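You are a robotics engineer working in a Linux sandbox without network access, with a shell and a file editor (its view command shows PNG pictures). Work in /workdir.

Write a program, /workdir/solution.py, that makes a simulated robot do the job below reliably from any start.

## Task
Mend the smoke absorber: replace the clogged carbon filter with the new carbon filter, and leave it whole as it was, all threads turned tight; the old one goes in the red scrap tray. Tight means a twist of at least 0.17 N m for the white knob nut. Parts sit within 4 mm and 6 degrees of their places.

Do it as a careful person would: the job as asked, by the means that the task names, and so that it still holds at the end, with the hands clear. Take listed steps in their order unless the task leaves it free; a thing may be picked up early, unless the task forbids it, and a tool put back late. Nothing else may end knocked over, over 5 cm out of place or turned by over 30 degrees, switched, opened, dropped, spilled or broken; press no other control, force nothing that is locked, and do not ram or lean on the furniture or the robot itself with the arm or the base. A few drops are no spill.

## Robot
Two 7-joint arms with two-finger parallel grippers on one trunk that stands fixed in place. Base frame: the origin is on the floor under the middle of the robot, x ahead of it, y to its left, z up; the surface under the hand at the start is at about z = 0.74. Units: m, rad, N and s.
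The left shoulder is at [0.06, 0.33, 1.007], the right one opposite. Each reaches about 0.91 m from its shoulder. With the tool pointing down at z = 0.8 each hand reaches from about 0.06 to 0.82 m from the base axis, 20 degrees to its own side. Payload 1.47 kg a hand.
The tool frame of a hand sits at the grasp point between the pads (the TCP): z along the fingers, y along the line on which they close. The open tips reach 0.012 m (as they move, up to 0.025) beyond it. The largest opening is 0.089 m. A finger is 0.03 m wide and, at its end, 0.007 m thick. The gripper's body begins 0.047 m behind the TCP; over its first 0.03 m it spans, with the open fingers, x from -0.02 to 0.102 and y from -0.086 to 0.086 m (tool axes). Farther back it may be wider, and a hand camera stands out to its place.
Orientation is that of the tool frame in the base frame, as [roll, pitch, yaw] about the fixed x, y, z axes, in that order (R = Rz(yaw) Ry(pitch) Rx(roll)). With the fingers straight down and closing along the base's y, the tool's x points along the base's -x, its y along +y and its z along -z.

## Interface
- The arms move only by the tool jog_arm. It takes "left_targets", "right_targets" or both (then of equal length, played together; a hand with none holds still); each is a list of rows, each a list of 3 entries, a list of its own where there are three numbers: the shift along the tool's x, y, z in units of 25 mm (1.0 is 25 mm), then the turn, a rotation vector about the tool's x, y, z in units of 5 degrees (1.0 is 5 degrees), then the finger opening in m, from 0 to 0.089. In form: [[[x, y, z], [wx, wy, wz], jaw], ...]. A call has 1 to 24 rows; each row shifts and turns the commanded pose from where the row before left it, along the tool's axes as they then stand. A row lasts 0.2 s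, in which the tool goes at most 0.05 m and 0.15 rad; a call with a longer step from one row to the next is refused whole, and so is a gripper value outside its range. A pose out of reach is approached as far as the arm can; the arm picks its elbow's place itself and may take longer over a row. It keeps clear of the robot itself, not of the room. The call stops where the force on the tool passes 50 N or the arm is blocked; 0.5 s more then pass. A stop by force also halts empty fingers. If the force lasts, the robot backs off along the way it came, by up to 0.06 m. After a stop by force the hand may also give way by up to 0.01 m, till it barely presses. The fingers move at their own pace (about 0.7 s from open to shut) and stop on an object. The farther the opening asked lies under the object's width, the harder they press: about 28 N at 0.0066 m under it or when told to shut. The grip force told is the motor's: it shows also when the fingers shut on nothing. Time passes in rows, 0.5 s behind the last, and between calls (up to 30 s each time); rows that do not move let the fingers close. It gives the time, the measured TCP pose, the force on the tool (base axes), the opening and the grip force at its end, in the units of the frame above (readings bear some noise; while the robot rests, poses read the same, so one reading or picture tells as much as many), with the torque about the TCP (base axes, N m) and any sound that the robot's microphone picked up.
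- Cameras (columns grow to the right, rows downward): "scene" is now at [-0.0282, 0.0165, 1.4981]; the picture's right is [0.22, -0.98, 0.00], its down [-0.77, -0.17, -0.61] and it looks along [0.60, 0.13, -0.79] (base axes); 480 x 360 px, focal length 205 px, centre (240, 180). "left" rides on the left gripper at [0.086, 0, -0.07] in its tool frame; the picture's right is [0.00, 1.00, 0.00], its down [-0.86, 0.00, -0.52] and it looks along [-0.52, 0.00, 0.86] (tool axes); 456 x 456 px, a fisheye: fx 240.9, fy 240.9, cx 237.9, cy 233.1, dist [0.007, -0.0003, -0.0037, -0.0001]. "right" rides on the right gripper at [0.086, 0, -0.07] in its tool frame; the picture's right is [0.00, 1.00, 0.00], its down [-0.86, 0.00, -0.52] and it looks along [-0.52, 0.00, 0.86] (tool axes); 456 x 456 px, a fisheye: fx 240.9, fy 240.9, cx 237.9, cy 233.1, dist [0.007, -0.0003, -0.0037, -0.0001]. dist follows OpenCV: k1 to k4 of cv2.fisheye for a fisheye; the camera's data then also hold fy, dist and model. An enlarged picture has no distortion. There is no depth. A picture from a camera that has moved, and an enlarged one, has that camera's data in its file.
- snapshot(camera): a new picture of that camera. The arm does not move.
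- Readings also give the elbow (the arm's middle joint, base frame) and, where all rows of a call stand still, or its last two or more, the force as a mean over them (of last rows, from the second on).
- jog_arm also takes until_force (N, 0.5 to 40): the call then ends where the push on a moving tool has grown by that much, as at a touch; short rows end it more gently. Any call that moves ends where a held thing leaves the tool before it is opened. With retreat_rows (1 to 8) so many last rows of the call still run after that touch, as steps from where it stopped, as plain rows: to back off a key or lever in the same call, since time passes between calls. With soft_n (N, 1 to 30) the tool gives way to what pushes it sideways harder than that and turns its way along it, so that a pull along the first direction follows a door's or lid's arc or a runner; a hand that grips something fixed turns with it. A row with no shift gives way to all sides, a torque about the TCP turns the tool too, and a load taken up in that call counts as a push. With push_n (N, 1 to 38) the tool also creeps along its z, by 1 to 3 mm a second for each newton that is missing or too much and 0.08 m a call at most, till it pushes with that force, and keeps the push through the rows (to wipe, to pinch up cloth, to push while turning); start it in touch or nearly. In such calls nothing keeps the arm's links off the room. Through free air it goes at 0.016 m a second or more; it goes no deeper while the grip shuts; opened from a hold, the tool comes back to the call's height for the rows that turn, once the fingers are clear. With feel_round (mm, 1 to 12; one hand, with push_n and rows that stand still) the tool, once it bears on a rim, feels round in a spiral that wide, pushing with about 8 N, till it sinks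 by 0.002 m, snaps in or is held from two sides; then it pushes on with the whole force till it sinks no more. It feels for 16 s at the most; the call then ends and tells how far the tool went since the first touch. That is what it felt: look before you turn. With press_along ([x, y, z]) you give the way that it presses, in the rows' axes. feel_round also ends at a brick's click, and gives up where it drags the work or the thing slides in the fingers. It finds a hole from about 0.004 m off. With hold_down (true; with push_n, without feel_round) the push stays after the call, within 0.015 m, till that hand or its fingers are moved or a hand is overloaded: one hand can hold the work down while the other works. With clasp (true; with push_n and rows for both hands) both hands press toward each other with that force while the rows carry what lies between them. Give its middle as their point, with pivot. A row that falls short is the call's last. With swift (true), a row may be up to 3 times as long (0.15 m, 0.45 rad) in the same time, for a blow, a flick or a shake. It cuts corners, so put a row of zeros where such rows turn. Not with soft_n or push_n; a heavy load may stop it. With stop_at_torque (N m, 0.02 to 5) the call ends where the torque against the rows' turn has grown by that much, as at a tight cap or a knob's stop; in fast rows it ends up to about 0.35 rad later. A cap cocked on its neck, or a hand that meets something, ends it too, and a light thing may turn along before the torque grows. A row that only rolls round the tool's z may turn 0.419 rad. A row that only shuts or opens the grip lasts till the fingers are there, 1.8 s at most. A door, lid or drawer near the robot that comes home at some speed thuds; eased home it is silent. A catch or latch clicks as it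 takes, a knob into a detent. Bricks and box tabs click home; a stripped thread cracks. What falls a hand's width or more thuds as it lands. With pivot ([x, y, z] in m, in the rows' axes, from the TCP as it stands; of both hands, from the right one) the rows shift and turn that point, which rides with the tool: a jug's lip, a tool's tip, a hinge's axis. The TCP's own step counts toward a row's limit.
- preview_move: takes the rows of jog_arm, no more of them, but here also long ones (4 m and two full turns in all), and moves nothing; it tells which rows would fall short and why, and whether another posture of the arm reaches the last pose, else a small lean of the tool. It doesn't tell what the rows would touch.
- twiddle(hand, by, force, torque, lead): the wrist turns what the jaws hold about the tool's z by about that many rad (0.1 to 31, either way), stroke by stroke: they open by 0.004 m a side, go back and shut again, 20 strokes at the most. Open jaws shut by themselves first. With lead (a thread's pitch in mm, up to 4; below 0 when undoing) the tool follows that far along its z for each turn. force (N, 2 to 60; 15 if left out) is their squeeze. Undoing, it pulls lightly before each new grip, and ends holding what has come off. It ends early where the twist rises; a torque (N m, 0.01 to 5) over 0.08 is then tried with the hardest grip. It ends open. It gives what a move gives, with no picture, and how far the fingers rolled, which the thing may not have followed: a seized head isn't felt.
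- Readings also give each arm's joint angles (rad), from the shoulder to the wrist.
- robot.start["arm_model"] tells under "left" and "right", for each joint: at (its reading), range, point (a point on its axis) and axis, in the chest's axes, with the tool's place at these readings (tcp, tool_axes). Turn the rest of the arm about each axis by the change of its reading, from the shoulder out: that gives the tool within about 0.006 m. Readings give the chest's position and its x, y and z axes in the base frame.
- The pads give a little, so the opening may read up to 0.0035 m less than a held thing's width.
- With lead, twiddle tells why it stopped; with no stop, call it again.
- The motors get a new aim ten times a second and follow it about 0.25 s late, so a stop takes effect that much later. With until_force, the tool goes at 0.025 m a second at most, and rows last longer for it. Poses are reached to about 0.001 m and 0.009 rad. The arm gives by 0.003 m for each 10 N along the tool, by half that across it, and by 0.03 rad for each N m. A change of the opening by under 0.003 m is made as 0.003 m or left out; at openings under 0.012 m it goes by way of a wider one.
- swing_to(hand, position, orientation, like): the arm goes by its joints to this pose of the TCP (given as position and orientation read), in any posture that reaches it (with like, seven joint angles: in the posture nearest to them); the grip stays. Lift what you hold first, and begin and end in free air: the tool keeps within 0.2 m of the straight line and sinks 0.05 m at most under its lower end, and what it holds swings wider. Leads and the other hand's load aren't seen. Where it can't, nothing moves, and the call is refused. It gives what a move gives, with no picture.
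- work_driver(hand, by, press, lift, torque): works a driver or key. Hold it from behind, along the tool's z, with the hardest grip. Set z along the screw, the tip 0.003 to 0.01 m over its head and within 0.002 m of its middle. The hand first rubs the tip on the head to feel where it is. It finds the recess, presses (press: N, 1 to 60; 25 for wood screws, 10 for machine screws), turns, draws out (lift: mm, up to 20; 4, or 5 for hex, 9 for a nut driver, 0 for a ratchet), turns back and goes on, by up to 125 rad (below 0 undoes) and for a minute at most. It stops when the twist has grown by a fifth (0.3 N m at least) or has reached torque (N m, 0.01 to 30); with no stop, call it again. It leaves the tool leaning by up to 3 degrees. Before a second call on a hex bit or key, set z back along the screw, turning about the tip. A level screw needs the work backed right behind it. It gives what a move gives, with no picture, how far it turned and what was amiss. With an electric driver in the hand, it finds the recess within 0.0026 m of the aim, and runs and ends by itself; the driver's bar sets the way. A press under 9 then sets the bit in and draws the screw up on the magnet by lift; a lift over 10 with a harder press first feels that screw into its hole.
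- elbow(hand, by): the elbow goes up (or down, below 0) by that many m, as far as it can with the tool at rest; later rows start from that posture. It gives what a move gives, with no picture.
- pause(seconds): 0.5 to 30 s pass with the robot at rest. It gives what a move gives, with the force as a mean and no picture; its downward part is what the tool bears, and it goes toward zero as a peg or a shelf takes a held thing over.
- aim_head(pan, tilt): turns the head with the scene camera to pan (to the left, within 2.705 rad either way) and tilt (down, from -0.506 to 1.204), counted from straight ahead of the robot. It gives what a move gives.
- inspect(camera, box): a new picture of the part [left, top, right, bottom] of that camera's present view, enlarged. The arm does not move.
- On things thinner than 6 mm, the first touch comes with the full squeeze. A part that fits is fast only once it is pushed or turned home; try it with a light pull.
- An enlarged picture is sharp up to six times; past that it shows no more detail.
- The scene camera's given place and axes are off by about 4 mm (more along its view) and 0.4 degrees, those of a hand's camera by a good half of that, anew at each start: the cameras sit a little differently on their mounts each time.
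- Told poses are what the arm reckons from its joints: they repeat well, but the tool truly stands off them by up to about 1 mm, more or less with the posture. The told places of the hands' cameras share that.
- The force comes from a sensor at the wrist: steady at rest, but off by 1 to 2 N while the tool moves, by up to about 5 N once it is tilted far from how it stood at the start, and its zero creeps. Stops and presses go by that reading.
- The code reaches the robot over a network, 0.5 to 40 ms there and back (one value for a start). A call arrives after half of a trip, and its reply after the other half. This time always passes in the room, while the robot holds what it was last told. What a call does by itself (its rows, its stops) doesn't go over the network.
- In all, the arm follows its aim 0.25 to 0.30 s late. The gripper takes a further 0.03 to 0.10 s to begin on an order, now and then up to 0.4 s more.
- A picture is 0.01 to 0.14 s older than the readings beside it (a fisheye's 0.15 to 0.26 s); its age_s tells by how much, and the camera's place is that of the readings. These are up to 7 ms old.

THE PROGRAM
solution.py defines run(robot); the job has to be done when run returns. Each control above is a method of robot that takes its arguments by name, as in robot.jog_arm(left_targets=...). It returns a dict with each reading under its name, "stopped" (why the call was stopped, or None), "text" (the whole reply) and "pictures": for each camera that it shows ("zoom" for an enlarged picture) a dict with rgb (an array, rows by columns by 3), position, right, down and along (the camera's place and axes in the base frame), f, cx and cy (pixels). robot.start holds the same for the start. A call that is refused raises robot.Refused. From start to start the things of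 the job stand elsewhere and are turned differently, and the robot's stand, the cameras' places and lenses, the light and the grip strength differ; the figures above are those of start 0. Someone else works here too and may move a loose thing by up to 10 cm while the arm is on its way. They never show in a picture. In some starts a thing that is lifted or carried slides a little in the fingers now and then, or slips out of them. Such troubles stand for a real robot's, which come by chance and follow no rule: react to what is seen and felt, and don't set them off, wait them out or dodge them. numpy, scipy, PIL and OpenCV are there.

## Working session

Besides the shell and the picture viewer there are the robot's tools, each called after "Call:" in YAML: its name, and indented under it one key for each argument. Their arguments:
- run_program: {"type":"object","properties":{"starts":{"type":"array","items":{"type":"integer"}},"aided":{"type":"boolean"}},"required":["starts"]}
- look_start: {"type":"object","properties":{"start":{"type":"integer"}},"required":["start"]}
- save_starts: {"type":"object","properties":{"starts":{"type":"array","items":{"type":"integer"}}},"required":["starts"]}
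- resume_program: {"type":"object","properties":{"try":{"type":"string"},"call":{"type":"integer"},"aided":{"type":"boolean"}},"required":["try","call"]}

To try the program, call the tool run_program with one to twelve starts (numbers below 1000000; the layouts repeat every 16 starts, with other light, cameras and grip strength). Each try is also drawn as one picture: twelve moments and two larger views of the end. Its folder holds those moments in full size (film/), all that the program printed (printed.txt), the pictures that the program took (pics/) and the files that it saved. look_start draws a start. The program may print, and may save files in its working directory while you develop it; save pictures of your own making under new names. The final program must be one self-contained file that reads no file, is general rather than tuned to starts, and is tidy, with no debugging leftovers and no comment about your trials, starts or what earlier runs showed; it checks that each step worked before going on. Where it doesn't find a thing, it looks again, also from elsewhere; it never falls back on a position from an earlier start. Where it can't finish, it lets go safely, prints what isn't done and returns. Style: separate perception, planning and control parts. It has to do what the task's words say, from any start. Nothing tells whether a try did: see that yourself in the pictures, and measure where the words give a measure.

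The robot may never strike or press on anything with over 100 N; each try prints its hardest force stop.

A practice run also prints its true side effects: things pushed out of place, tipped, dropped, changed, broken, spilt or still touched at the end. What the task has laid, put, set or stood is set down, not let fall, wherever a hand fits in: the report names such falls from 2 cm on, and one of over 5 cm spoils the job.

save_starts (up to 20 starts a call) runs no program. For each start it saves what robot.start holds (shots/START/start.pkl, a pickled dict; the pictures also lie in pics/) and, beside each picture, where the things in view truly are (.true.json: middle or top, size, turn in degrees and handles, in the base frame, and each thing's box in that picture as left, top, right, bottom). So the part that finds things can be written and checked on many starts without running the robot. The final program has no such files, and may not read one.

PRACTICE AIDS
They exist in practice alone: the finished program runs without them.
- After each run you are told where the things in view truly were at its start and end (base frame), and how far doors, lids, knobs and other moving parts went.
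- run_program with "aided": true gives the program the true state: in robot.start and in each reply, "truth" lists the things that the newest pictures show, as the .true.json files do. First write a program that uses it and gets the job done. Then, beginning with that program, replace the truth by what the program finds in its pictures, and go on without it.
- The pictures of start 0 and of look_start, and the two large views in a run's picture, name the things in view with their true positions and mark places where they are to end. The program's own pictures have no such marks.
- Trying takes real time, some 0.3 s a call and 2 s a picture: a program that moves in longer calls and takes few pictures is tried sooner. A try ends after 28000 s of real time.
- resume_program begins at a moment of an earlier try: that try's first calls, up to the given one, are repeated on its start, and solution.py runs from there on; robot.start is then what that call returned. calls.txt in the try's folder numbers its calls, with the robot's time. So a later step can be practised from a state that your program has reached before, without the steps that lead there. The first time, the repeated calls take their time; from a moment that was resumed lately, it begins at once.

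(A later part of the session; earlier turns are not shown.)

```bash
cd /workdir && cat src/c_planning.py
```

```text
# ======================================================================================
# Planning
# ======================================================================================

SIDES = {"left": 1, "right": -1}
DOWN = np.diag([-1.0, 1.0, -1.0, 1.0])   # fingers down, closing along y
FINGERTIP = 0.025      # beyond the TCP
FINGER_ENDS = np.array([(-0.015, 0.0, FINGERTIP), (0.015, 0.0, FINGERTIP)])
TIP_GAP = 0.0025       # is left under the fingertips in a grasp
FULLY_OPEN = 0.089
WRIST_BACK, WRIST_ASIDE = 0.2466, 0.076   # the wrist's place, from the TCP
STRETCH = 0.644        # the most from shoulder to wrist
WRIST_TURN = 2.8       # of the last joint, either way
OWN_WIDTH = 0.43       # the arms stay this near the robot's middle plane, since a wall may stand beside it
BOARD_TOP = BENCH + 0.28
BOARD_LEAN = 0.4       # the leaflets lean back from the work by more than this for each m of height
CARRY = BENCH + 0.100  # a carried thing's foot passes over the absorber's handle
CLEAR = CARRY + FINGERTIP + 0.01   # at this height the TCP passes over all the things
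NUDGE = 0.007          # the absorber itself is lifted no more than this


def hand_spheres(opening):
    """Centres (tool frame) and radii of spheres that cover a hand with its camera."""
    spheres = [(0.080, 0, -0.072, 0.028), (0.05, 0, -0.11, 0.03), (-0.035, 0, -0.14, 0.035), (0, 0, -0.16, 0.045),
               (0, 0, -0.24, 0.06)]
    for side in (-1, 1):
        spheres += [(x, side * (opening / 2 + 0.003), 0.015, 0.009) for x in (-0.008, 0.008)]
        spheres += [(0, side * (opening / 2 + 0.010), -0.012, 0.017), (0, side * 0.025, -0.09, 0.04),
                    (0, side * (opening / 2 + 0.020), -0.05, 0.022)]
    spheres = np.array(spheres)
    return spheres[:, :3], spheres[:, 3]


def footprint(shape):
    """Points that cover a thing's foot, closest along its rim."""
    if shape is NUT:
        return circle(NUT_RADIUS, 0.0, 8)
    half = shape.outline.corners.max(0)
    rim = [point for t in np.linspace(-1, 1, 13) for side in (-1, 1) for point in ((t, side, 0), (side, t, 0))]
    return np.array(rim + list(product(np.linspace(-0.6, 0.6, 4), np.linspace(-0.6, 0.6, 4), [0]))) * half


def path(start, goal, turn, count):
    """Poses on a straight line after start, turning by the given angle about the vertical."""
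    rest = turn_of(np.linalg.inv(frame(yaw=turn) @ start) @ goal)
    poses = []
    for part in np.arange(1, count + 1) / count:
        pose = frame(yaw=part * turn) @ start @ offset(turn=part * rest)
        pose[:3, 3] = start[:3, 3] + part * (goal[:3, 3] - start[:3, 3])
        poses.append(pose)
    return np.array(poses)


class Arm:
    """Kinematics of one arm."""

    def __init__(self, side, readings):
        model = readings["arm_model"][side]
        chest = offset(readings["chest position"], Rotation.from_matrix(np.array(readings["chest axes"]).T).as_rotvec())
        self.side, self.sign = side, SIDES[side]
        self.at, self.limits = np.array(model["at"]), np.array(model["range"])
        self.points = place(chest, model["point"])
        self.axes = np.array(model["axis"]) @ chest[:3, :3].T
        self.tool = chest @ offset(model["tcp"], Rotation.from_matrix(np.array(model["tool_axes"]).T).as_rotvec())
        self.shoulder = self.points[1]
        self.parked = frame((0.34, self.shoulder[1], BOARD_TOP + 0.08), np.pi) @ DOWN

    def forward(self, joints):
        """The tool's pose, and a point on each joint's axis with that axis."""
        turns = Rotation.from_rotvec(self.axes * (joints - self.at)[:, None]).as_matrix()
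        motion, points, axes = np.eye(4), [], []
        for point, axis, turn in zip(self.points, self.axes, turns):
            points.append(motion[:3, :3] @ point + motion[:3, 3])
            axes.append(motion[:3, :3] @ axis)
            motion[:3, 3] += motion[:3, :3] @ (point - turn @ point)
            motion[:3, :3] = motion[:3, :3] @ turn
        return motion @ self.tool, np.array(points), np.array(axes)

    def follow(self, joints, pose, free=np.ones(7), steps=2):
        """The posture at a pose by the least motion of the joints, which is how the arm jogs."""
        for _ in range(steps):
            tool, points, axes = self.forward(joints)
            miss = np.concatenate([pose[:3, 3] - tool[:3, 3], turn_of(pose @ np.linalg.inv(tool))])
            slopes = np.vstack([np.cross(axes, tool[:3, 3] - points).T, axes.T]) * free
            change = slopes.T @ np.linalg.solve(slopes @ slopes.T + 1e-5 * np.eye(6), miss)
            joints = joints + change / max(1.0, abs(change).max() / 0.4)
        return joints

    def posture(self, pose):
        """The posture at a pose that has the elbow straight up."""
        guess = np.array([-self.sign * self.heading(pose), 0.2, 0.0, 1.8, 0.0, 1.2, self.wind(pose)])
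        return self.follow(guess, pose, np.array([1, 1, 0, 1, 1, 1, 1]), 12)

    def reaches(self, pose):
        joints = self.posture(pose)
        within = (joints > self.limits[:, 0]) & (joints < self.limits[:, 1])
        return within.all() and np.allclose(self.forward(joints)[0], pose, atol=0.005)

    def _to_wrist(self, poses):
        along = poses[..., :3, 2]
        line = poses[..., :3, 3] - WRIST_BACK * along - self.shoulder
        aside = line - along * (line * along).sum(-1, keepdims=True)
        return line - WRIST_ASIDE * aside / np.linalg.norm(aside, axis=-1, keepdims=True)

    def slack(self, poses):
        """How much farther the arm could stretch."""
        return STRETCH - np.linalg.norm(self._to_wrist(poses), axis=-1)

    def heading(self, poses):
        line = self._to_wrist(poses)
        return np.arctan2(line[..., 1], line[..., 0])

    def wind(self, poses):
        """The last joint's angle: 0 with the camera on the side away from the shoulder."""
        return wrap(self.sign * (yaw_of(poses) - self.heading(poses)))

    def turn(self, start, goals):
        """The hand's turn about the vertical that keeps the last joint in its range."""
        return self.sign * (self.wind(goals) - self.wind(start)) + self.heading(goals) - self.heading(start)

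    def upright(self, position, wind=0.0):
        """The pose with the fingers straight down and the last joint at this angle."""
        return frame(position, self.heading(frame(position) @ DOWN) + np.pi + self.sign * wind) @ DOWN

    def drawn_in(self, pose):
        """The pose, moved toward the shoulder until it is in easy reach."""
        way = np.array([np.cos(self.heading(pose)), np.sin(self.heading(pose)), 0.0])
        while self.slack(pose) < 0.006:
            pose = frame(-0.002 * way) @ pose
        return pose

    def width(self, joints):
        """How far the elbow's housing stands out to the arm's own side."""
        _, points, axes = self.forward(joints)
        return self.sign * points[3, 1] + max(0.085 * self.sign * axes[3, 1], 0.02)


class Room:
    """The bench with what stands on it."""

    def __init__(self, free, clutter, kit):
        def depth(mask):
            return cv2.distanceTransform(mask.astype(np.uint8), cv2.DIST_L2, 5) * MAP_STEP

        self.to_edge = depth(free) - depth(~free)
        self.to_clutter = np.minimum(depth(~clutter), 1.0) - depth(clutter)
        self.origin = MAP_CENTRE
        self.centre = kit.absorber.pose[:2, 3]
        self.things = kit.things

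    def correct(self, shift, but):
        """Shifts all that was surveyed, once the survey's error is known from one thing."""
        self.origin = self.origin + shift
        for thing in self.things:
            if thing.holder is None and thing is not but:
                thing.pose = frame((*shift, 0.0)) @ thing.pose

    def around(self, thing):
        """A thing and what bears it: the hand that takes it comes near to these."""
        if not thing.fallen:
            return [thing, thing.holder]
        foot = np.array([[*thing.middle[:2], BENCH]])
        return [thing] + [other for other in self.things if self._to_thing(foot, other)[0] < 0.001]

    def _look_up(self, grid, points):
        cells = np.clip(np.rint((points[..., :2] - self.origin) / MAP_STEP) + MAP_CELLS, 0, 2 * MAP_CELLS).astype(int)
        return grid[cells[..., 1], cells[..., 0]]

    @staticmethod
    def _to_thing(points, thing):
        """From points to a thing: its body, and the ridge along it that bears handles, studs and nuts."""
        local, body = (points - thing.pose[:3, 3]) @ thing.pose[:3, :3], thing.shape.outline.corners.max(0)
        gaps = []
        for x, y, top in (body, (body[0], NUT_RADIUS, thing.shape.height)):
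            beyond = abs(local - (0, 0, top / 2)) - (x, y, top / 2)
            gaps.append(np.linalg.norm(np.maximum(beyond, 0), axis=-1) + np.minimum(beyond.max(-1), 0))
        return np.minimum(*gaps)

    def _to_things(self, points, ignore):
        gap = np.ones(points.shape[:-1])
        for thing in self.things:
            if thing.holder is None and not thing.lost and thing not in ignore:
                gap = np.minimum(gap, self._to_thing(points, thing))
        return gap

    def may_lie(self, thing, points):
        """Whether a lost thing can be at these points: on the bench or a thing, and not where its like is."""
        borne = (points[..., 2] < BENCH + 0.022) | (self._to_things(points, (thing,)) < thing.shape.radius + 0.008)
        possible = borne & (self.edge_gap(points) > -0.01)
        for other in self.things:
            if other.shape is thing.shape and other is not thing and not other.lost:
                possible &= np.linalg.norm((points - other.middle)[..., :2], axis=-1) > 1.2 * other.shape.radius
        return possible

    def edge_gap(self, points):
        """From points to the edge of the free bench."""
        return self._look_up(self.to_edge, points)

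    def floor_gap(self, points, ignore):
        """From points on the bench to its edge or to the next thing."""
        return np.minimum(self.edge_gap(points), self._to_things(points, ignore))

    def air_gap(self, points, ignore):
        """From points over the bench to the next thing."""
        way = points[..., :2] - self.centre
        back = BOARD_LEAN * (points[..., 2:] - BENCH) / (np.linalg.norm(way, axis=-1, keepdims=True) + 1e-9)
        beside = self._look_up(self.to_clutter, self.centre + way * np.maximum(1 - back, 0))
        return np.minimum(np.maximum(beside, points[..., 2] - BOARD_TOP), self._to_things(points, ignore))

    def hand_gap(self, tools, opening, ignore=()):
        centres, radii = hand_spheres(opening)
        points = place(tools, centres)
        return (np.minimum(self.air_gap(points, ignore), OWN_WIDTH + 0.03 - abs(points[..., 1])) - radii).min(-1)

    def spots(self, shape, near, ignore, span=0.4, turns=(0.0,)):
        """Poses on the bench around near where such a thing has room, and the gap left around each."""
        axis = np.arange(-round(span / 0.01), round(span / 0.01) + 1) * 0.01
        centres = np.array([(near[0, 3] + x, near[1, 3] + y, BENCH) for x in axis for y in axis])
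        centres = centres[self.floor_gap(centres, ignore) > shape.outline.corners.max(0)[:2].min()]
        poses = frame(centres[:, None], yaw_of(near) + np.asarray(turns)).reshape(-1, 4, 4)
        gaps = self.floor_gap(place(poses, footprint(shape)), ignore).min(-1)
        return poses[gaps > 0.004], gaps[gaps > 0.004]


def shortfall(value, wanted, least):
    """A cost that is 0 from wanted upward, 1 at least and infinite under it."""
    return np.where(value < least, np.inf, np.clip((wanted - value) / (wanted - least), 0, 1) ** 2)


def opening_for(shape):
    return 0.036 if shape is NUT else 0.030


def grasps(shape):
    """The tool's poses in a thing's frame, with their costs. A lean lengthens the reach."""
    if shape is NUT:
        ways = product(np.radians(np.arange(0, 360, 30)), [0.0])
    else:
        ways = product((0.0, np.pi), np.radians([0, 10, 20, 30, -15]))
    return [(frame((0, 0, shape.shoulder + TIP_GAP + 0.015 * abs(np.sin(lean))), yaw) @ DOWN
             @ offset(turn=(0, lean, 0)) @ frame((0, 0, -FINGERTIP)), max(1.5 * lean, -4 * lean)) for yaw, lean in ways]


def righted(grasp):
    """The pose nearest to upright in which a nut in this grasp can be let go on the floor, and how far it drops."""
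    leans = [DOWN @ offset(turn=(0, lean, 0)) for lean in np.radians(np.arange(-30, 56, 5))]
    tool = min(leans, key=lambda tool: tilt_of(tool @ np.linalg.inv(grasp)))
    pose = tool @ np.linalg.inv(grasp)
    foot, tips = lowest(pose, NUT.outline.corners), lowest(tool, FINGER_ENDS)
    return frame((*-pose[:2, 3], -min(foot, tips))) @ pose, max(foot - tips, 0.0)


def righting_grasps(pose):
    """Grasps across the knob of a fallen nut, with their costs: the more they can right it, the better."""
    knob, axis = place(pose, [(0, 0, (HUB_HEIGHT + NUT.top) / 2)])[0], pose[:3, 2]
    floor = lowest(pose, NUT.outline.corners) + 0.0015
    yaws = np.arctan2(axis[1], axis[0]) + np.radians(np.arange(0, 360, 30 if abs(axis[2]) > 0.98 else 180))
    for yaw, lean, aside in product(yaws, np.radians([0, -15, 15, -30, 30]), np.linspace(-0.008, 0.008, 5)):
        tool = frame(knob, yaw) @ DOWN @ offset(turn=(0, lean, 0)) @ frame((aside, 0, -FINGERTIP))
        depth = min((lowest(tool, FINGER_ENDS) - floor) / np.cos(lean), 0.007)
        grasp = np.linalg.inv(pose) @ tool @ frame((0, 0, depth))
        rest, drop = righted(grasp)
        yield grasp, 5 * tilt_of(rest) + 60 * drop + 0.3 * abs(lean) + 20 * abs(aside) + shortfall(depth, 0.004, 0.0)


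class Goals:
    """Poses where a thing may be set, with their costs; they follow the thing that is to hold it."""

    def __init__(self, poses, holder=None, costs=0.0):
        self.place = Thing("", None, np.reshape(poses, (-1, 4, 4)), holder)
        self.holder = holder
        self.costs = costs + np.zeros(len(self.poses))

    @property
    def poses(self):
        return self.place.pose


@dataclass
class Transfer:
    side: str
    grasp: np.ndarray
    goal: np.ndarray
    cost: float


class Planner:
    """Chooses hands, grasps, places and routes."""

    def __init__(self, arms, room):
        self.arms, self.room = arms, room
        self.failures = []

    @staticmethod
    def carry_height(thing):
        return BENCH + NUDGE if thing.shape is CLOSED_ABSORBER else CARRY + 0.025 * thing.fallen

    def shun(self, thing, plan):
        """Makes a grasp that has failed less likely to be chosen again."""
        self.failures.append((thing, plan.side, thing.pose @ plan.grasp))

    def _stance_costs(self, arm, thing, poses, grasp, ignore):
        """Of holding a thing at these poses and at carrying height over them."""
        tools = poses @ grasp
        lifted = tools.copy()
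        lifted[:, 2, 3] += np.maximum(self.carry_height(thing) - poses[:, 2, 3], 0)
        winds = abs(arm.wind(tools))
        slack = np.minimum(arm.slack(tools), arm.slack(lifted) + 0.02 * thing.fallen)
        costs = shortfall(slack, 0.02, 0.0) + shortfall(WRIST_TURN - winds, 0.4, 0.0)
        costs[(tools[:, 2, 2] > -0.75) & (winds < 1.2)] = np.inf   # a deep lean toward the shoulder folds the wrist
        some = np.isfinite(costs)
        costs[some] += 2 * shortfall(self.room.hand_gap(tools[some], opening_for(thing.shape), ignore), 0.015, -0.002)
        return costs

    def _pick_cost(self, side, thing, grasp):
        """Of taking a thing up with this grasp."""
        tool = thing.pose @ grasp
        failures = sum(np.allclose(tool, other, atol=0.15) for *who, other in self.failures if who == [thing, side])
        stance, = self._stance_costs(self.arms[side], thing, thing.pose[None], grasp, self.room.around(thing))
        return failures + stance

    def _goal_costs(self, arm, thing, grasp, goals):
        """Of setting a thing at each of the goals with this grasp."""
        turns = arm.turn(thing.pose @ grasp, goals.poses @ grasp)
        costs = goals.costs + 0.1 * abs(turns)
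        if thing.shape is CLOSED_ABSORBER:
            costs[abs(turns) > np.pi] = np.inf
        return costs + self._stance_costs(arm, thing, goals.poses, grasp, (thing, goals.holder))

    def _options(self, thing, goals, sides):
        """For each arm and grasp that can take the thing: the costs of setting it at each goal."""
        for side, (grasp, cost) in product(sides, grasps(thing.shape)):
            cost += self._pick_cost(side, thing, grasp) + tilt_of(thing.pose @ grasp @ DOWN) * thing.fallen
            if np.isfinite(cost):
                yield side, grasp, cost + self._goal_costs(self.arms[side], thing, grasp, goals)

    def least_costs(self, thing, goals, sides=SIDES):
        options = [costs for _, _, costs in self._options(thing, goals, sides)]
        return np.min(options + [np.full(len(goals.poses), np.inf)], axis=0)

    def _way_is_clear(self, arm, thing, grasp, goal):
        """Whether the thing, lifted to its carrying height, gets to over the goal."""
        height = self.carry_height(thing)
        start, end = (raised(pose, max(height - pose[2, 3], 0)) @ grasp for pose in (thing.pose, goal))
        tools = path(start, end, arm.turn(start, end), 12)
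        feet = place(tools @ np.linalg.inv(grasp), footprint(thing.shape))
        passed = self.room.things if height >= CARRY else (thing,)
        return (self.room.hand_gap(tools[1:], thing.shape.grip, passed).min() > -0.002
                and self.room.air_gap(feet[2:], passed).min() > 0.002
                and (not thing.fallen or arm.reaches(thing.pose @ grasp) and arm.reaches(end)))

    def _cheapest(self, thing, goals, options):
        found = [Transfer(side, grasp, goals.poses[index], costs[index]) for side, grasp, costs in options
                 for index in np.argsort(costs)[:24] if np.isfinite(costs[index])]
        return next((plan for plan in sorted(found, key=lambda plan: plan.cost)
                     if self._way_is_clear(self.arms[plan.side], thing, plan.grasp, plan.goal)), None)

    def transfer(self, thing, goals, sides=SIDES):
        """The best way to take a thing to one of the goals, or None."""
        return self._cheapest(thing, goals, self._options(thing, goals, sides))

    def onward(self, thing, goals, side, grasp):
        """The best way to take a thing that is already held to one of the goals, or None."""
        return self._cheapest(thing, goals, [(side, grasp, self._goal_costs(self.arms[side], thing, grasp, goals))])

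    def righting(self, nut, sides=SIDES):
        """The best way to take a fallen nut to a free spot and nearer to upright, or None."""
        options = [(cost + self._pick_cost(side, nut, grasp), side, grasp)
                   for (grasp, cost), side in product(righting_grasps(nut.pose), sides)]
        for cost, side, grasp in sorted(options, key=lambda option: option[0])[:30]:
            if np.isfinite(cost) and (plan := self.onward(nut, self.landings(nut, grasp), side, grasp)):
                return plan
        return None

    def vantage(self, thing, plan):
        """A place for the held thing short of its goal, from where the camera sees past it."""
        arm = self.arms[plan.side]
        back = -frame(yaw=yaw_of(plan.goal @ plan.grasp))[:3, 0]
        for distance in (0.045, 0.035, 0.025):
            pose = frame(distance * back) @ plan.goal
            if (self._way_is_clear(arm, thing, plan.grasp, pose)
                    and arm.slack(raised(pose, CARRY - pose[2, 3]) @ plan.grasp) > 0):
                return pose
        return None

    def wrench_costs(self, side, nuts):
        """Of turning nuts at these poses round and round with one hand."""
        arm = self.arms[side]
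        tools = nuts[:, None] @ np.array([grasp for grasp, _ in grasps(NUT)])
        gaps = self.room.hand_gap(tools, opening_for(NUT), self.room.things).min(-1)
        return (shortfall(arm.slack(frame((0, 0, CARRY - BENCH - NUT_SEAT)) @ tools[:, 0]), 0.04, 0.008)
                + shortfall(-arm.sign * arm.heading(tools[:, 0]), 0.18, 0.07) + 2 * shortfall(gaps, 0.025, 0.005))

    def spots_for(self, thing):
        """Where a part may lie meanwhile: near by, and with room around it."""
        if thing.shape is NUT:
            poses, gaps = self.room.spots(NUT, thing.pose, (thing,), 0.3, np.radians(np.arange(0, 360, 45)))
            return Goals(poses, costs=4 * apart(poses, thing.pose) + 2 * shortfall(gaps, 0.045, 0.012)
                         + shortfall(self.room.edge_gap(poses[:, :3, 3]), 0.09, 0.012))
        poses, gaps = self.room.spots(thing.shape, thing.pose, (thing,), 0.45, np.radians(np.arange(0, 360, 15)))
        return Goals(poses, costs=2 * apart(poses, thing.pose) + 3 * shortfall(gaps, 0.025, 0.004))

    def landings(self, nut, grasp):
        """Where a fallen nut in this grasp may be let go: it needs room to topple and to be taken again."""
        spots = self.spots_for(nut)
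        gaps = self.room.floor_gap(spots.poses[:, :3, 3], (nut,))
        slack = np.max([arm.slack(raised(spots.poses, CLEAR - BENCH) @ DOWN) for arm in self.arms.values()], axis=0)
        costs = spots.costs + 4 * shortfall(gaps, 0.11, 0.012) + 2 * shortfall(slack, 0.12, 0.02)
        return Goals(spots.poses @ righted(grasp)[0], costs=costs)

    def spots_beside_grille(self, nut, grille):
        """Where a nut may lie so that the grille will still find room."""
        kept = self.transfer(grille, self.spots_for(grille))
        spots = self.spots_for(nut)
        if kept:
            gaps = GRILLE.outline.distance(place(np.linalg.inv(kept.goal), spots.poses[:, :3, 3])) - NUT_RADIUS
            spots.costs += np.minimum(3 * shortfall(gaps, 0.045, 0.015), 10.0)
        return spots

    def stopovers(self, thing, goals, sides):
        """Spots on the bench from which a thing can be taken on to one of its goals."""
        spots = self.spots_for(thing)
        spots.costs += np.min([self.least_costs(Thing("", thing.shape, pose, goals.holder), spots, sides)
                               for pose in goals.poses[np.argsort(goals.costs)[:4]]], axis=0)
        return spots

    def work_pose(self, absorber, tray, new_filter):
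        """Where the absorber should stand so that the whole job is in reach and its parts find room."""
        poses, gaps = self.room.spots(absorber.shape, absorber.pose, (absorber,), 0.2,
                                      np.radians(np.arange(-90, 91, 15)))
        costs = (6 * apart(poses, absorber.pose) + 0.5 * abs(wrap(yaw_of(poses) - yaw_of(absorber.pose)))
                 + 3 * shortfall(gaps, 0.025, 0.008))
        for end in (-1, 1):
            nuts = poses @ frame((end * STUD_X, 0, NUT_SEAT))
            costs += np.min([self.wrench_costs(side, nuts) for side in SIDES], axis=0)
        poses, costs = poses[np.isfinite(costs)], costs[np.isfinite(costs)]
        costs += self.least_costs(absorber, Goals(poses))
        scrap = [Thing("", FILTER, pose, tray) for pose in tray_goals(tray).poses]
        for sources in (scrap, [new_filter]):
            ways = [self.least_costs(source, Goals(poses @ frame((0, 0, FILTER_SEAT), yaw), absorber))
                    for source in sources for yaw in (0, np.pi)]
            costs += np.minimum(np.min(ways, axis=0), 8.0)
        best, least = None, np.inf
        for _ in range(40):
            index = costs.argmin() if costs.size else None
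            if index is None or costs[index] + 1.0 >= least:
                break
            total = costs[index] + self._cost_of_parking(absorber, poses[index])
            if total < least:
                best, least = poses[index], total
            alike = (apart(poses, poses[index]) < 0.025) & (abs(wrap(yaw_of(poses) - yaw_of(poses[index]))) < 0.3)
            costs[alike] = np.inf
        return best

    def _cost_of_parking(self, absorber, pose):
        """Of laying the grille aside once the absorber has been moved to this pose."""
        if self.transfer(absorber, Goals(pose)) is None:
            return np.inf
        was, absorber.pose = absorber.pose, pose
        grille = Thing("", GRILLE, raised(pose, BODY_TOP), absorber)
        plan = self.transfer(grille, self.spots_for(grille))
        absorber.pose = was
        return plan.cost if plan else np.inf

    def route(self, arm, joints, pose, opening, ignore):
        """Postures to swing through so that the hand gets to the pose, or None."""
        tool, best, widest = arm.forward(joints)[0], None, -np.inf
        for height in (0.0, BENCH + 0.2, BOARD_TOP + 0.06):
            stops = [arm.drawn_in(raised(end, height - end[2, 3])) for end in (tool, pose) if end[2, 3] < height - 0.01]
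            postures = [arm.posture(stop) for stop in stops + [pose]]
            between = joint_path([joints] + postures, 0.15)
            gaps = self.room.hand_gap(np.array([arm.forward(q)[0] for q in between]), opening, ignore)
            gap, least = min(gaps.min(), 0.015), min(0.005, gaps[0], gaps[-1]) - 0.002
            if gap > max(least, widest + 0.002) and all(map(arm.reaches, stops + [pose])):
                best, widest = postures, gap
        return best


def joint_path(postures, step):
    """The postures with more between them, so that no joint moves by over step from one to the next."""
    return np.vstack([postures[0]] + [np.linspace(a, b, int(abs(b - a).max() / step) + 2)[1:]
                                      for a, b in zip(postures, postures[1:])])


def first_route(arm, joints):
    """Postures that lead from any start to the parked one, before anything is known of the room.

    The hand gets no lower and the arm no wider than they are, or than is safe anywhere.
    """
    centres, radii = hand_spheres(FULLY_OPEN)

    def extents(posture):
        tool, points, _ = arm.forward(posture)
        hand = place(tool, centres)
        return np.array([arm.width(posture), (arm.sign * hand[:, 1] + radii).max(), -(hand[:, 2] - radii).min(),
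                         -(arm.sign * hand[:, 1] - radii).min(), -arm.sign * points[3, 1]])

    bounds = np.maximum([OWN_WIDTH, OWN_WIDTH + 0.02, -BOARD_TOP - 0.02, -0.05, -0.15], extents(joints) + 0.002)

    def excess(postures):
        return max((extents(posture) - bounds).max() for posture in joint_path([joints] + postures, 0.08))

    goal = arm.posture(arm.parked)
    best, least = [goal], excess([goal])
    chance = np.random.default_rng(0)
    for _ in range(400):
        if least <= 0:
            break
        vias = best[:-1] or list(np.linspace(joints, goal, 4)[1:3])
        vias = [np.clip(via + chance.normal(0, 0.15, 7), *(arm.limits + (0.1, -0.1)).T) for via in vias]
        if (over := excess(vias + [goal])) < least:
            best, least = vias + [goal], over
    return best


def tray_goals(tray):
    return Goals(tray.pose @ frame((0, 0, TRAY_FLOOR), np.arange(4) * np.pi / 2), tray)


def filter_goals(absorber):
    return Goals(absorber.pose @ frame((0, 0, FILTER_SEAT), (0.0, np.pi)), absorber)


def grille_goals(absorber):
    """The grille fits either way round; the way it came off is preferred."""
    return Goals(absorber.pose @ frame((0, 0, BODY_TOP), (0.0, np.pi)), absorber, np.array([0.0, 5.0]))
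```

```bash
cd /workdir && sed -n 1,330p src/e_job.py
```

```text
# ======================================================================================
# The job
# ======================================================================================

LOOSE = 0.13           # a thing that was moved, or has fallen, is looked for this far around
LOOKOUT = BENCH + 0.13
WINDS = (0.0, 2.1, -2.1)           # three sides to look from
TIGHT, NIP = 0.24, 0.32            # N m; the job asks for 0.17 at least, and the sensor is noisy
TRIES, SAME_TRIES = 12, 5          # at a step: in all, and with one and the same trouble


def around(pose, radius, height=0.0):
    return place(frame(pose[:3, 3]), circle(radius, height, 12))


class Scout:
    """Moves the cameras about, and keeps the things' places up to date."""

    def __init__(self, rig, hands, kit):
        self.rig, self.hands, self.kit = rig, hands, kit
        self.room = self.planner = None

    # ---- getting about ----

    def go(self, hand, pose):
        """Swings a hand to a pose, round what is in the way."""
        miss = np.linalg.inv(hand.pose) @ pose
        if np.linalg.norm(miss[:3, 3]) > 0.004 or np.linalg.norm(turn_of(miss)) > 0.03:
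            route = self.planner.route(hand.arm, hand.joints, pose, hand.gap, [hand.load])
            if route is None:
                raise Trouble(f"there is no clear way for the {hand.side} hand")
            hand.swing(route)

    def park(self, but=None):
        for hand in self.hands.values():
            if hand is not but:
                self.go(hand, hand.arm.parked)

    def look_from(self, hand, pose, shape):
        """Brings an empty hand to where a thing under this pose of the tool is in good view."""
        height = max(pose[2, 3] + (0.036 if shape is NUT else 0.06), CLEAR)
        pose = hand.arm.drawn_in(raised(pose, height - pose[2, 3]))
        opening = 0.05 if shape is NUT else FULLY_OPEN
        if self.room.hand_gap(pose, opening) < 0.015:
            opening = opening_for(shape)
        while self.room.hand_gap(pose, opening) < 0.003:
            pose = hand.arm.drawn_in(frame((0.0, -0.02 * pose[1, 3], 0.01)) @ pose)
        hand.set_jaw(min(hand.jaw, opening))
        self.park(but=hand)
        self.go(hand, pose)
        hand.set_jaw(opening)

    def nearest_hand(self, point):
        tool = frame((*point[:2], LOOKOUT)) @ DOWN
        return max(self.hands.values(), key=lambda hand: min(hand.arm.slack(tool), 0.03) + 0.01 * hand.is_calibrated)

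    # ---- with the head's camera ----

    def _head_views(self):
        for pan, side in ((0.0, 0.42), (0.25, 0.6), (-0.25, 0.6)):
            yield View(self.rig.scene_picture(pan, list(product((0.25, 1.0), (-side, side), (BENCH,)))))

    def survey(self):
        """Finds the things on the bench, and the room between them."""
        for view in self._head_views():
            poses = {thing: find_on_bench(view, thing.shape) for thing in self.kit.loose}
            missing = [thing.name for thing, pose in poses.items() if pose is None]
            if not missing:
                break
        else:
            raise Trouble(f"the {missing[0]} is not to be seen")
        for thing, pose in poses.items():
            thing.pose = pose
        self.room = Room(*bench_map(view, self.kit.loose), self.kit)
        self.planner = Planner({side: hand.arm for side, hand in self.hands.items()}, self.room)

    # ---- with a hand's camera ----

    def _view_of(self, hand, shape, pose, margin=0.017):
        return hand.view(hand.picture(around(pose, shape.radius + margin, shape.top)))

    def _views_around(self, hand, shape, middle, margin):
        """Views from three sides of a place where a thing may lie."""
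        foot, views = frame(middle - (0, 0, shape.top / 2)), []
        for wind in WINDS:
            self.look_from(hand, hand.arm.upright(middle + (0, 0, 0.05 + margin / 2), wind), shape)
            views.append(self._view_of(hand, shape, foot, margin))
        return views

    def sight(self, hand, thing):
        """Measures an upright thing's pose from where the hand is; gives the view, or None if it does not show."""
        view = self._view_of(hand, thing.shape, thing.pose)
        pose = find_upright(view, thing.shape, thing.pose, 0.02 if thing.shape is NUT else 0.07)
        if pose is None:
            return None
        thing.pose = pose
        return view

    def examine(self, hand, thing, middle):
        """Measures the pose of a thing that lies anyhow with its middle about there; tells whether it shows."""
        views = self._views_around(hand, thing.shape, middle, 0.025)
        pose = find_fallen(views, thing.shape, middle, partial(self.room.may_lie, thing))
        if pose is not None:
            self.kit.put(thing, pose, fallen=True)
        return pose is not None

    def missed(self, thing):
        """Marks a thing as lost; gives the trouble that this is."""
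        self.kit.put(thing, thing.pose)
        thing.lost = True
        return Trouble(f"the {thing.name} is not at its place")

    def confirm(self, hand, thing):
        """Measures the pose of a thing that has to be about where it is thought to be; gives the view."""
        expected = thing.pose
        view = self.sight(hand, thing)
        if view is None:
            raise self.missed(thing)
        if apart(thing.pose, expected) > 0.02:
            raise Trouble(f"the {thing.name} has been moved")
        return view

    def locate(self, hand, thing, grasp):
        """Measures a thing's pose from over its grasp. What sits in the absorber is found by the absorber."""
        if thing.fallen:
            if not self.examine(hand, thing, thing.middle):
                raise self.missed(thing)
            return
        self.calibrate(hand)
        self.look_from(hand, thing.pose @ grasp, thing.shape)
        if thing.holder is not self.kit.absorber:
            self.confirm(hand, thing)
            return
        thing.pose = oriented(self.confirm(hand, thing.holder), thing.shape, thing.pose)
        if thing.shape is NUT:
            self.sight(hand, thing)

    def calibrate(self, hand):
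        """Measures the mount of a hand's camera, from three sides of the absorber."""
        if hand.is_calibrated:
            return
        absorber, views = self.kit.absorber, []
        surveyed = absorber.pose
        for wind in WINDS:
            self.look_from(hand, hand.arm.upright((*absorber.pose[:2, 3], LOOKOUT), wind), absorber.shape)
            views.append(self.confirm(hand, absorber))
        fit = fit_outline(views, absorber.shape, absorber.pose, RESTING, 0.009)
        if not fit.is_good:
            raise Trouble("the views of the absorber do not agree")
        absorber.pose = frame((*fit.pose[:2, 3], BENCH), yaw_of(fit.pose))
        if not any(other.is_calibrated for other in self.hands.values()):
            self.room.correct((absorber.pose - surveyed)[:2, 3], but=absorber)
        hand.mount = fit.mount

    def check_hold(self, hand):
        """Measures how the load sits in the fingers; tells how far it has slid."""
        shape, was = hand.load.shape, hand.load_pose
        picture = hand.picture(around(was, 1.1 * shape.radius + 0.006, shape.top))
        pose = find_held(hand.view(picture, hide_load=False), shape, hand.load_pose)
        hand.hold = np.linalg.inv(hand.pose) @ pose
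        return np.linalg.norm((pose - was)[:3, 3])

    def measure_stud(self, hand, stud):
        """The place of the stud under a held nut, as near as a close look tells it."""
        fit = upright_fit(hand.view(hand.picture(around(stud, 0.02, 0.005))), STUD, stud, 0.003)
        return fit.pose if fit.support > 0.4 and apart(fit.pose, stud) < 0.0023 else stud

    # ---- lost things ----

    def find_lost(self):
        for thing in self.kit.things:
            if thing.lost:
                if not any(self._find_near(thing, near) for near in self._likely_places(thing)):
                    raise Trouble(f"the {thing.name} is not to be found")
                thing.lost = False
                self._settle(thing)

    def _candidates(self, views, thing, centre, radius, heights):
        """The middles of the likeliest places of a thing over the bench."""
        poses = sightings(views, thing.shape, centre, radius, heights, partial(self.room.may_lie, thing))
        return [pose[:3, 3] + (0, 0, thing.shape.top / 2) for pose in poses[:3]]

    def _likely_places(self, thing):
        """Its last place first, then those that the head's camera shows."""
        yield thing.middle
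        self.park()
        for view in self._head_views():
            yield from self._candidates([view], thing, MAP_CENTRE, 0.45, [BENCH])

    def _find_near(self, thing, near):
        """Looks around a place, and then closely at what may be the thing; tells whether it was found."""
        hand = self.nearest_hand(near)
        views = self._views_around(hand, thing.shape, np.array([*near[:2], BENCH + 0.04]), LOOSE)
        heights = [BENCH] if thing in (self.kit.absorber, self.kit.tray) else LANDINGS
        return any(self.examine(self.nearest_hand(middle), thing, middle)
                   for middle in self._candidates(views, thing, near, LOOSE, heights))

    def _settle(self, thing):
        """Takes a thing that was found as set down, if it stands level on its stud, or on the bench and in reach."""
        pose, is_nut = thing.pose, thing.shape is NUT
        level = tilt_of(pose) < (0.2 if is_nut else 0.06)
        on_bench = pose[2, 3] < BENCH + 0.006 and set(self.room.around(thing)) == {thing}
        if level and is_nut and apart(pose, stud := self.kit.stud(thing)) < 0.004:
            self.kit.put(thing, raised(stud, np.clip(pose[2, 3] - stud[2, 3], 0.0, NUT_TRAVEL)), self.kit.absorber)
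        elif level and on_bench or thing in (self.kit.absorber, self.kit.tray):
            self.kit.put(thing, frame((*pose[:2, 3], BENCH), yaw_of(pose)))
            thing.fallen = is_nut and self.planner.transfer(thing, self.planner.spots_for(thing)) is None


class Handler:
    """Takes things up and sets them down."""

    def __init__(self, scout):
        self.scout, self.hands, self.kit = scout, scout.hands, scout.kit
        self.origin = None   # where the thing in hand came from

    @property
    def planner(self):
        return self.scout.planner

    def move(self, thing, goals):
        """Takes a thing to one of its goals, unless it lies well where it is."""
        if goals.holder is None and thing.holder is None and not thing.fallen:
            plan = self.planner.transfer(thing, goals)
            if plan and np.allclose(plan.goal, thing.pose, atol=0.002):
                return
        self.deliver(self.fetch(thing, goals), goals)

    def fetch(self, thing, goals, sides=SIDES):
        """Takes a thing up with a hand and a grasp that suit its goals, by way of the bench if need be."""
        if self.planner.transfer(thing, goals, sides) is None:
            stopovers = self.planner.stopovers(thing, goals, sides)
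            self.deliver(self._pick(thing, partial(self.planner.transfer, thing, stopovers)), stopovers)
        return self._pick(thing, partial(self.planner.transfer, thing, goals), sides)

    def right_nuts(self):
        """Brings fallen nuts upright onto free spots, in as many grasps as that takes."""
        for nut, _ in product(self.kit.nuts, range(6)):
            if nut.fallen:
                self._lay_down(self._pick(nut, partial(self.planner.righting, nut)))
                self.scout.find_lost()
        if any(nut.fallen for nut in self.kit.nuts):
            raise Trouble("a fallen nut does not stay upright")

    def _pick(self, thing, plan_for, sides=SIDES):
        """Looks at a thing, and takes it up as plan_for says; gives the hand."""
        if plan := plan_for(sides):
            hand = self.hands[plan.side]
            self.scout.locate(hand, thing, plan.grasp)
            plan = plan_for([hand.side])
        if plan is None:
            raise Trouble(f"there is no way to move the {thing.name}")
        try:
            if thing.fallen or abs(hand.arm.turn(hand.pose, thing.pose @ plan.grasp)) > 0.3:
                self.scout.look_from(hand, thing.pose @ plan.grasp, thing.shape)
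            self.reach(hand, thing, plan.grasp)
            hand.take(thing, plan.grasp)
        except Trouble:
            self.planner.shun(thing, plan)
            raise
        self.origin = None if thing.fallen else Goals(thing.pose, thing.holder)
        self.lift_off(hand)
        return hand

    def reach(self, hand, thing, grasp):
        """Brings the open fingers down around a thing's handle."""
        target = thing.pose @ grasp
        over = target @ frame((0, 0, -0.025 * thing.fallen))
        hand.set_jaw(opening_for(thing.shape))
        hand.settle(raised(over, max(hand.aim[2, 3] - over[2, 3] - 0.005, 0.0)))
        met = (thing.fallen and hand.feel(over)) or hand.feel(target)
        if met and np.linalg.norm(hand.pose[:3, 3] - target[:3, 3]) > 0.004:
            raise Trouble(f"the fingers met something over the {thing.name}")

    def lift(self, hand):
        """Raises the load to its carrying height; tells whether it came freely."""
        thing = hand.load
        rise = self.planner.carry_height(thing) - lowest(hand.load_pose, thing.shape.outline.corners)
        return rise < 0.002 or not hand.feel(raised(hand.aim, rise), 20.0 if thing is self.kit.absorber else 7.0)

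    def lift_off(self, hand):
        """Lifts a thing that has just been gripped; one that is caught is left where it was."""
        thing, start = hand.load, hand.aim
        pose, holder, fallen = thing.pose, thing.holder, thing.fallen
        self.kit.put(thing, hand.load_pose, fallen=fallen)
        if not self.lift(hand):
            hand.feel(start)
            hand.let_go()
            self.kit.put(thing, pose, holder, fallen)
            raise Trouble(f"the {thing.name} is caught")

    def _over(self, hand, goal):
        """The tool's pose that has the load at its carrying height over a goal."""
        return raised(goal, self.planner.carry_height(hand.load) - goal[2, 3]) @ np.linalg.inv(hand.hold)

    def _carry(self, hand, goal):
        over = self._over(hand, goal)
        hand.glide(over, hand.arm.turn(hand.aim, over))

    def _onward(self, hand, goals):
        plan = self.planner.onward(hand.load, goals, hand.side, np.linalg.inv(hand.hold))
        if plan is None:
            raise Trouble(f"there is no way to bring the {hand.load.name} to its place")
        return plan

    def line_up(self, hand, goals):
        """Carries the load to over a goal, and looks at both; gives the goal as it is seen."""
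        thing, holder = hand.load, goals.holder
        for _ in range(3):
            plan = self._onward(hand, goals)
            goal = Goals(plan.goal, holder)
            vantage = None if holder is None else plan.goal if thing.shape is NUT else self.planner.vantage(thing, plan)
            if vantage is not None:
                self._carry(hand, vantage)
                if not self.scout.sight(hand, holder):
                    raise self.scout.missed(holder)
            if apart(goal.poses[0], plan.goal) < 0.015:
                self._carry(hand, goal.poses[0])
                slid = thing is not self.kit.absorber and self.scout.check_hold(hand) > 0.002
                if slid and thing.shape is NUT and holder:
                    raise Trouble(f"the {thing.name} has slid in the fingers")
                return goal.poses[0]
        raise Trouble(f"the {holder.name} does not stay in place")

    def lower(self, hand, goal, snug=None):
        """Lowers the load by touch; tells whether it is borne at the goal. A fit is pushed home to within snug."""
        target = goal @ np.linalg.inv(hand.hold)
        hand.settle(raised(target, hand.aim[2, 3] - target[2, 3]))
```

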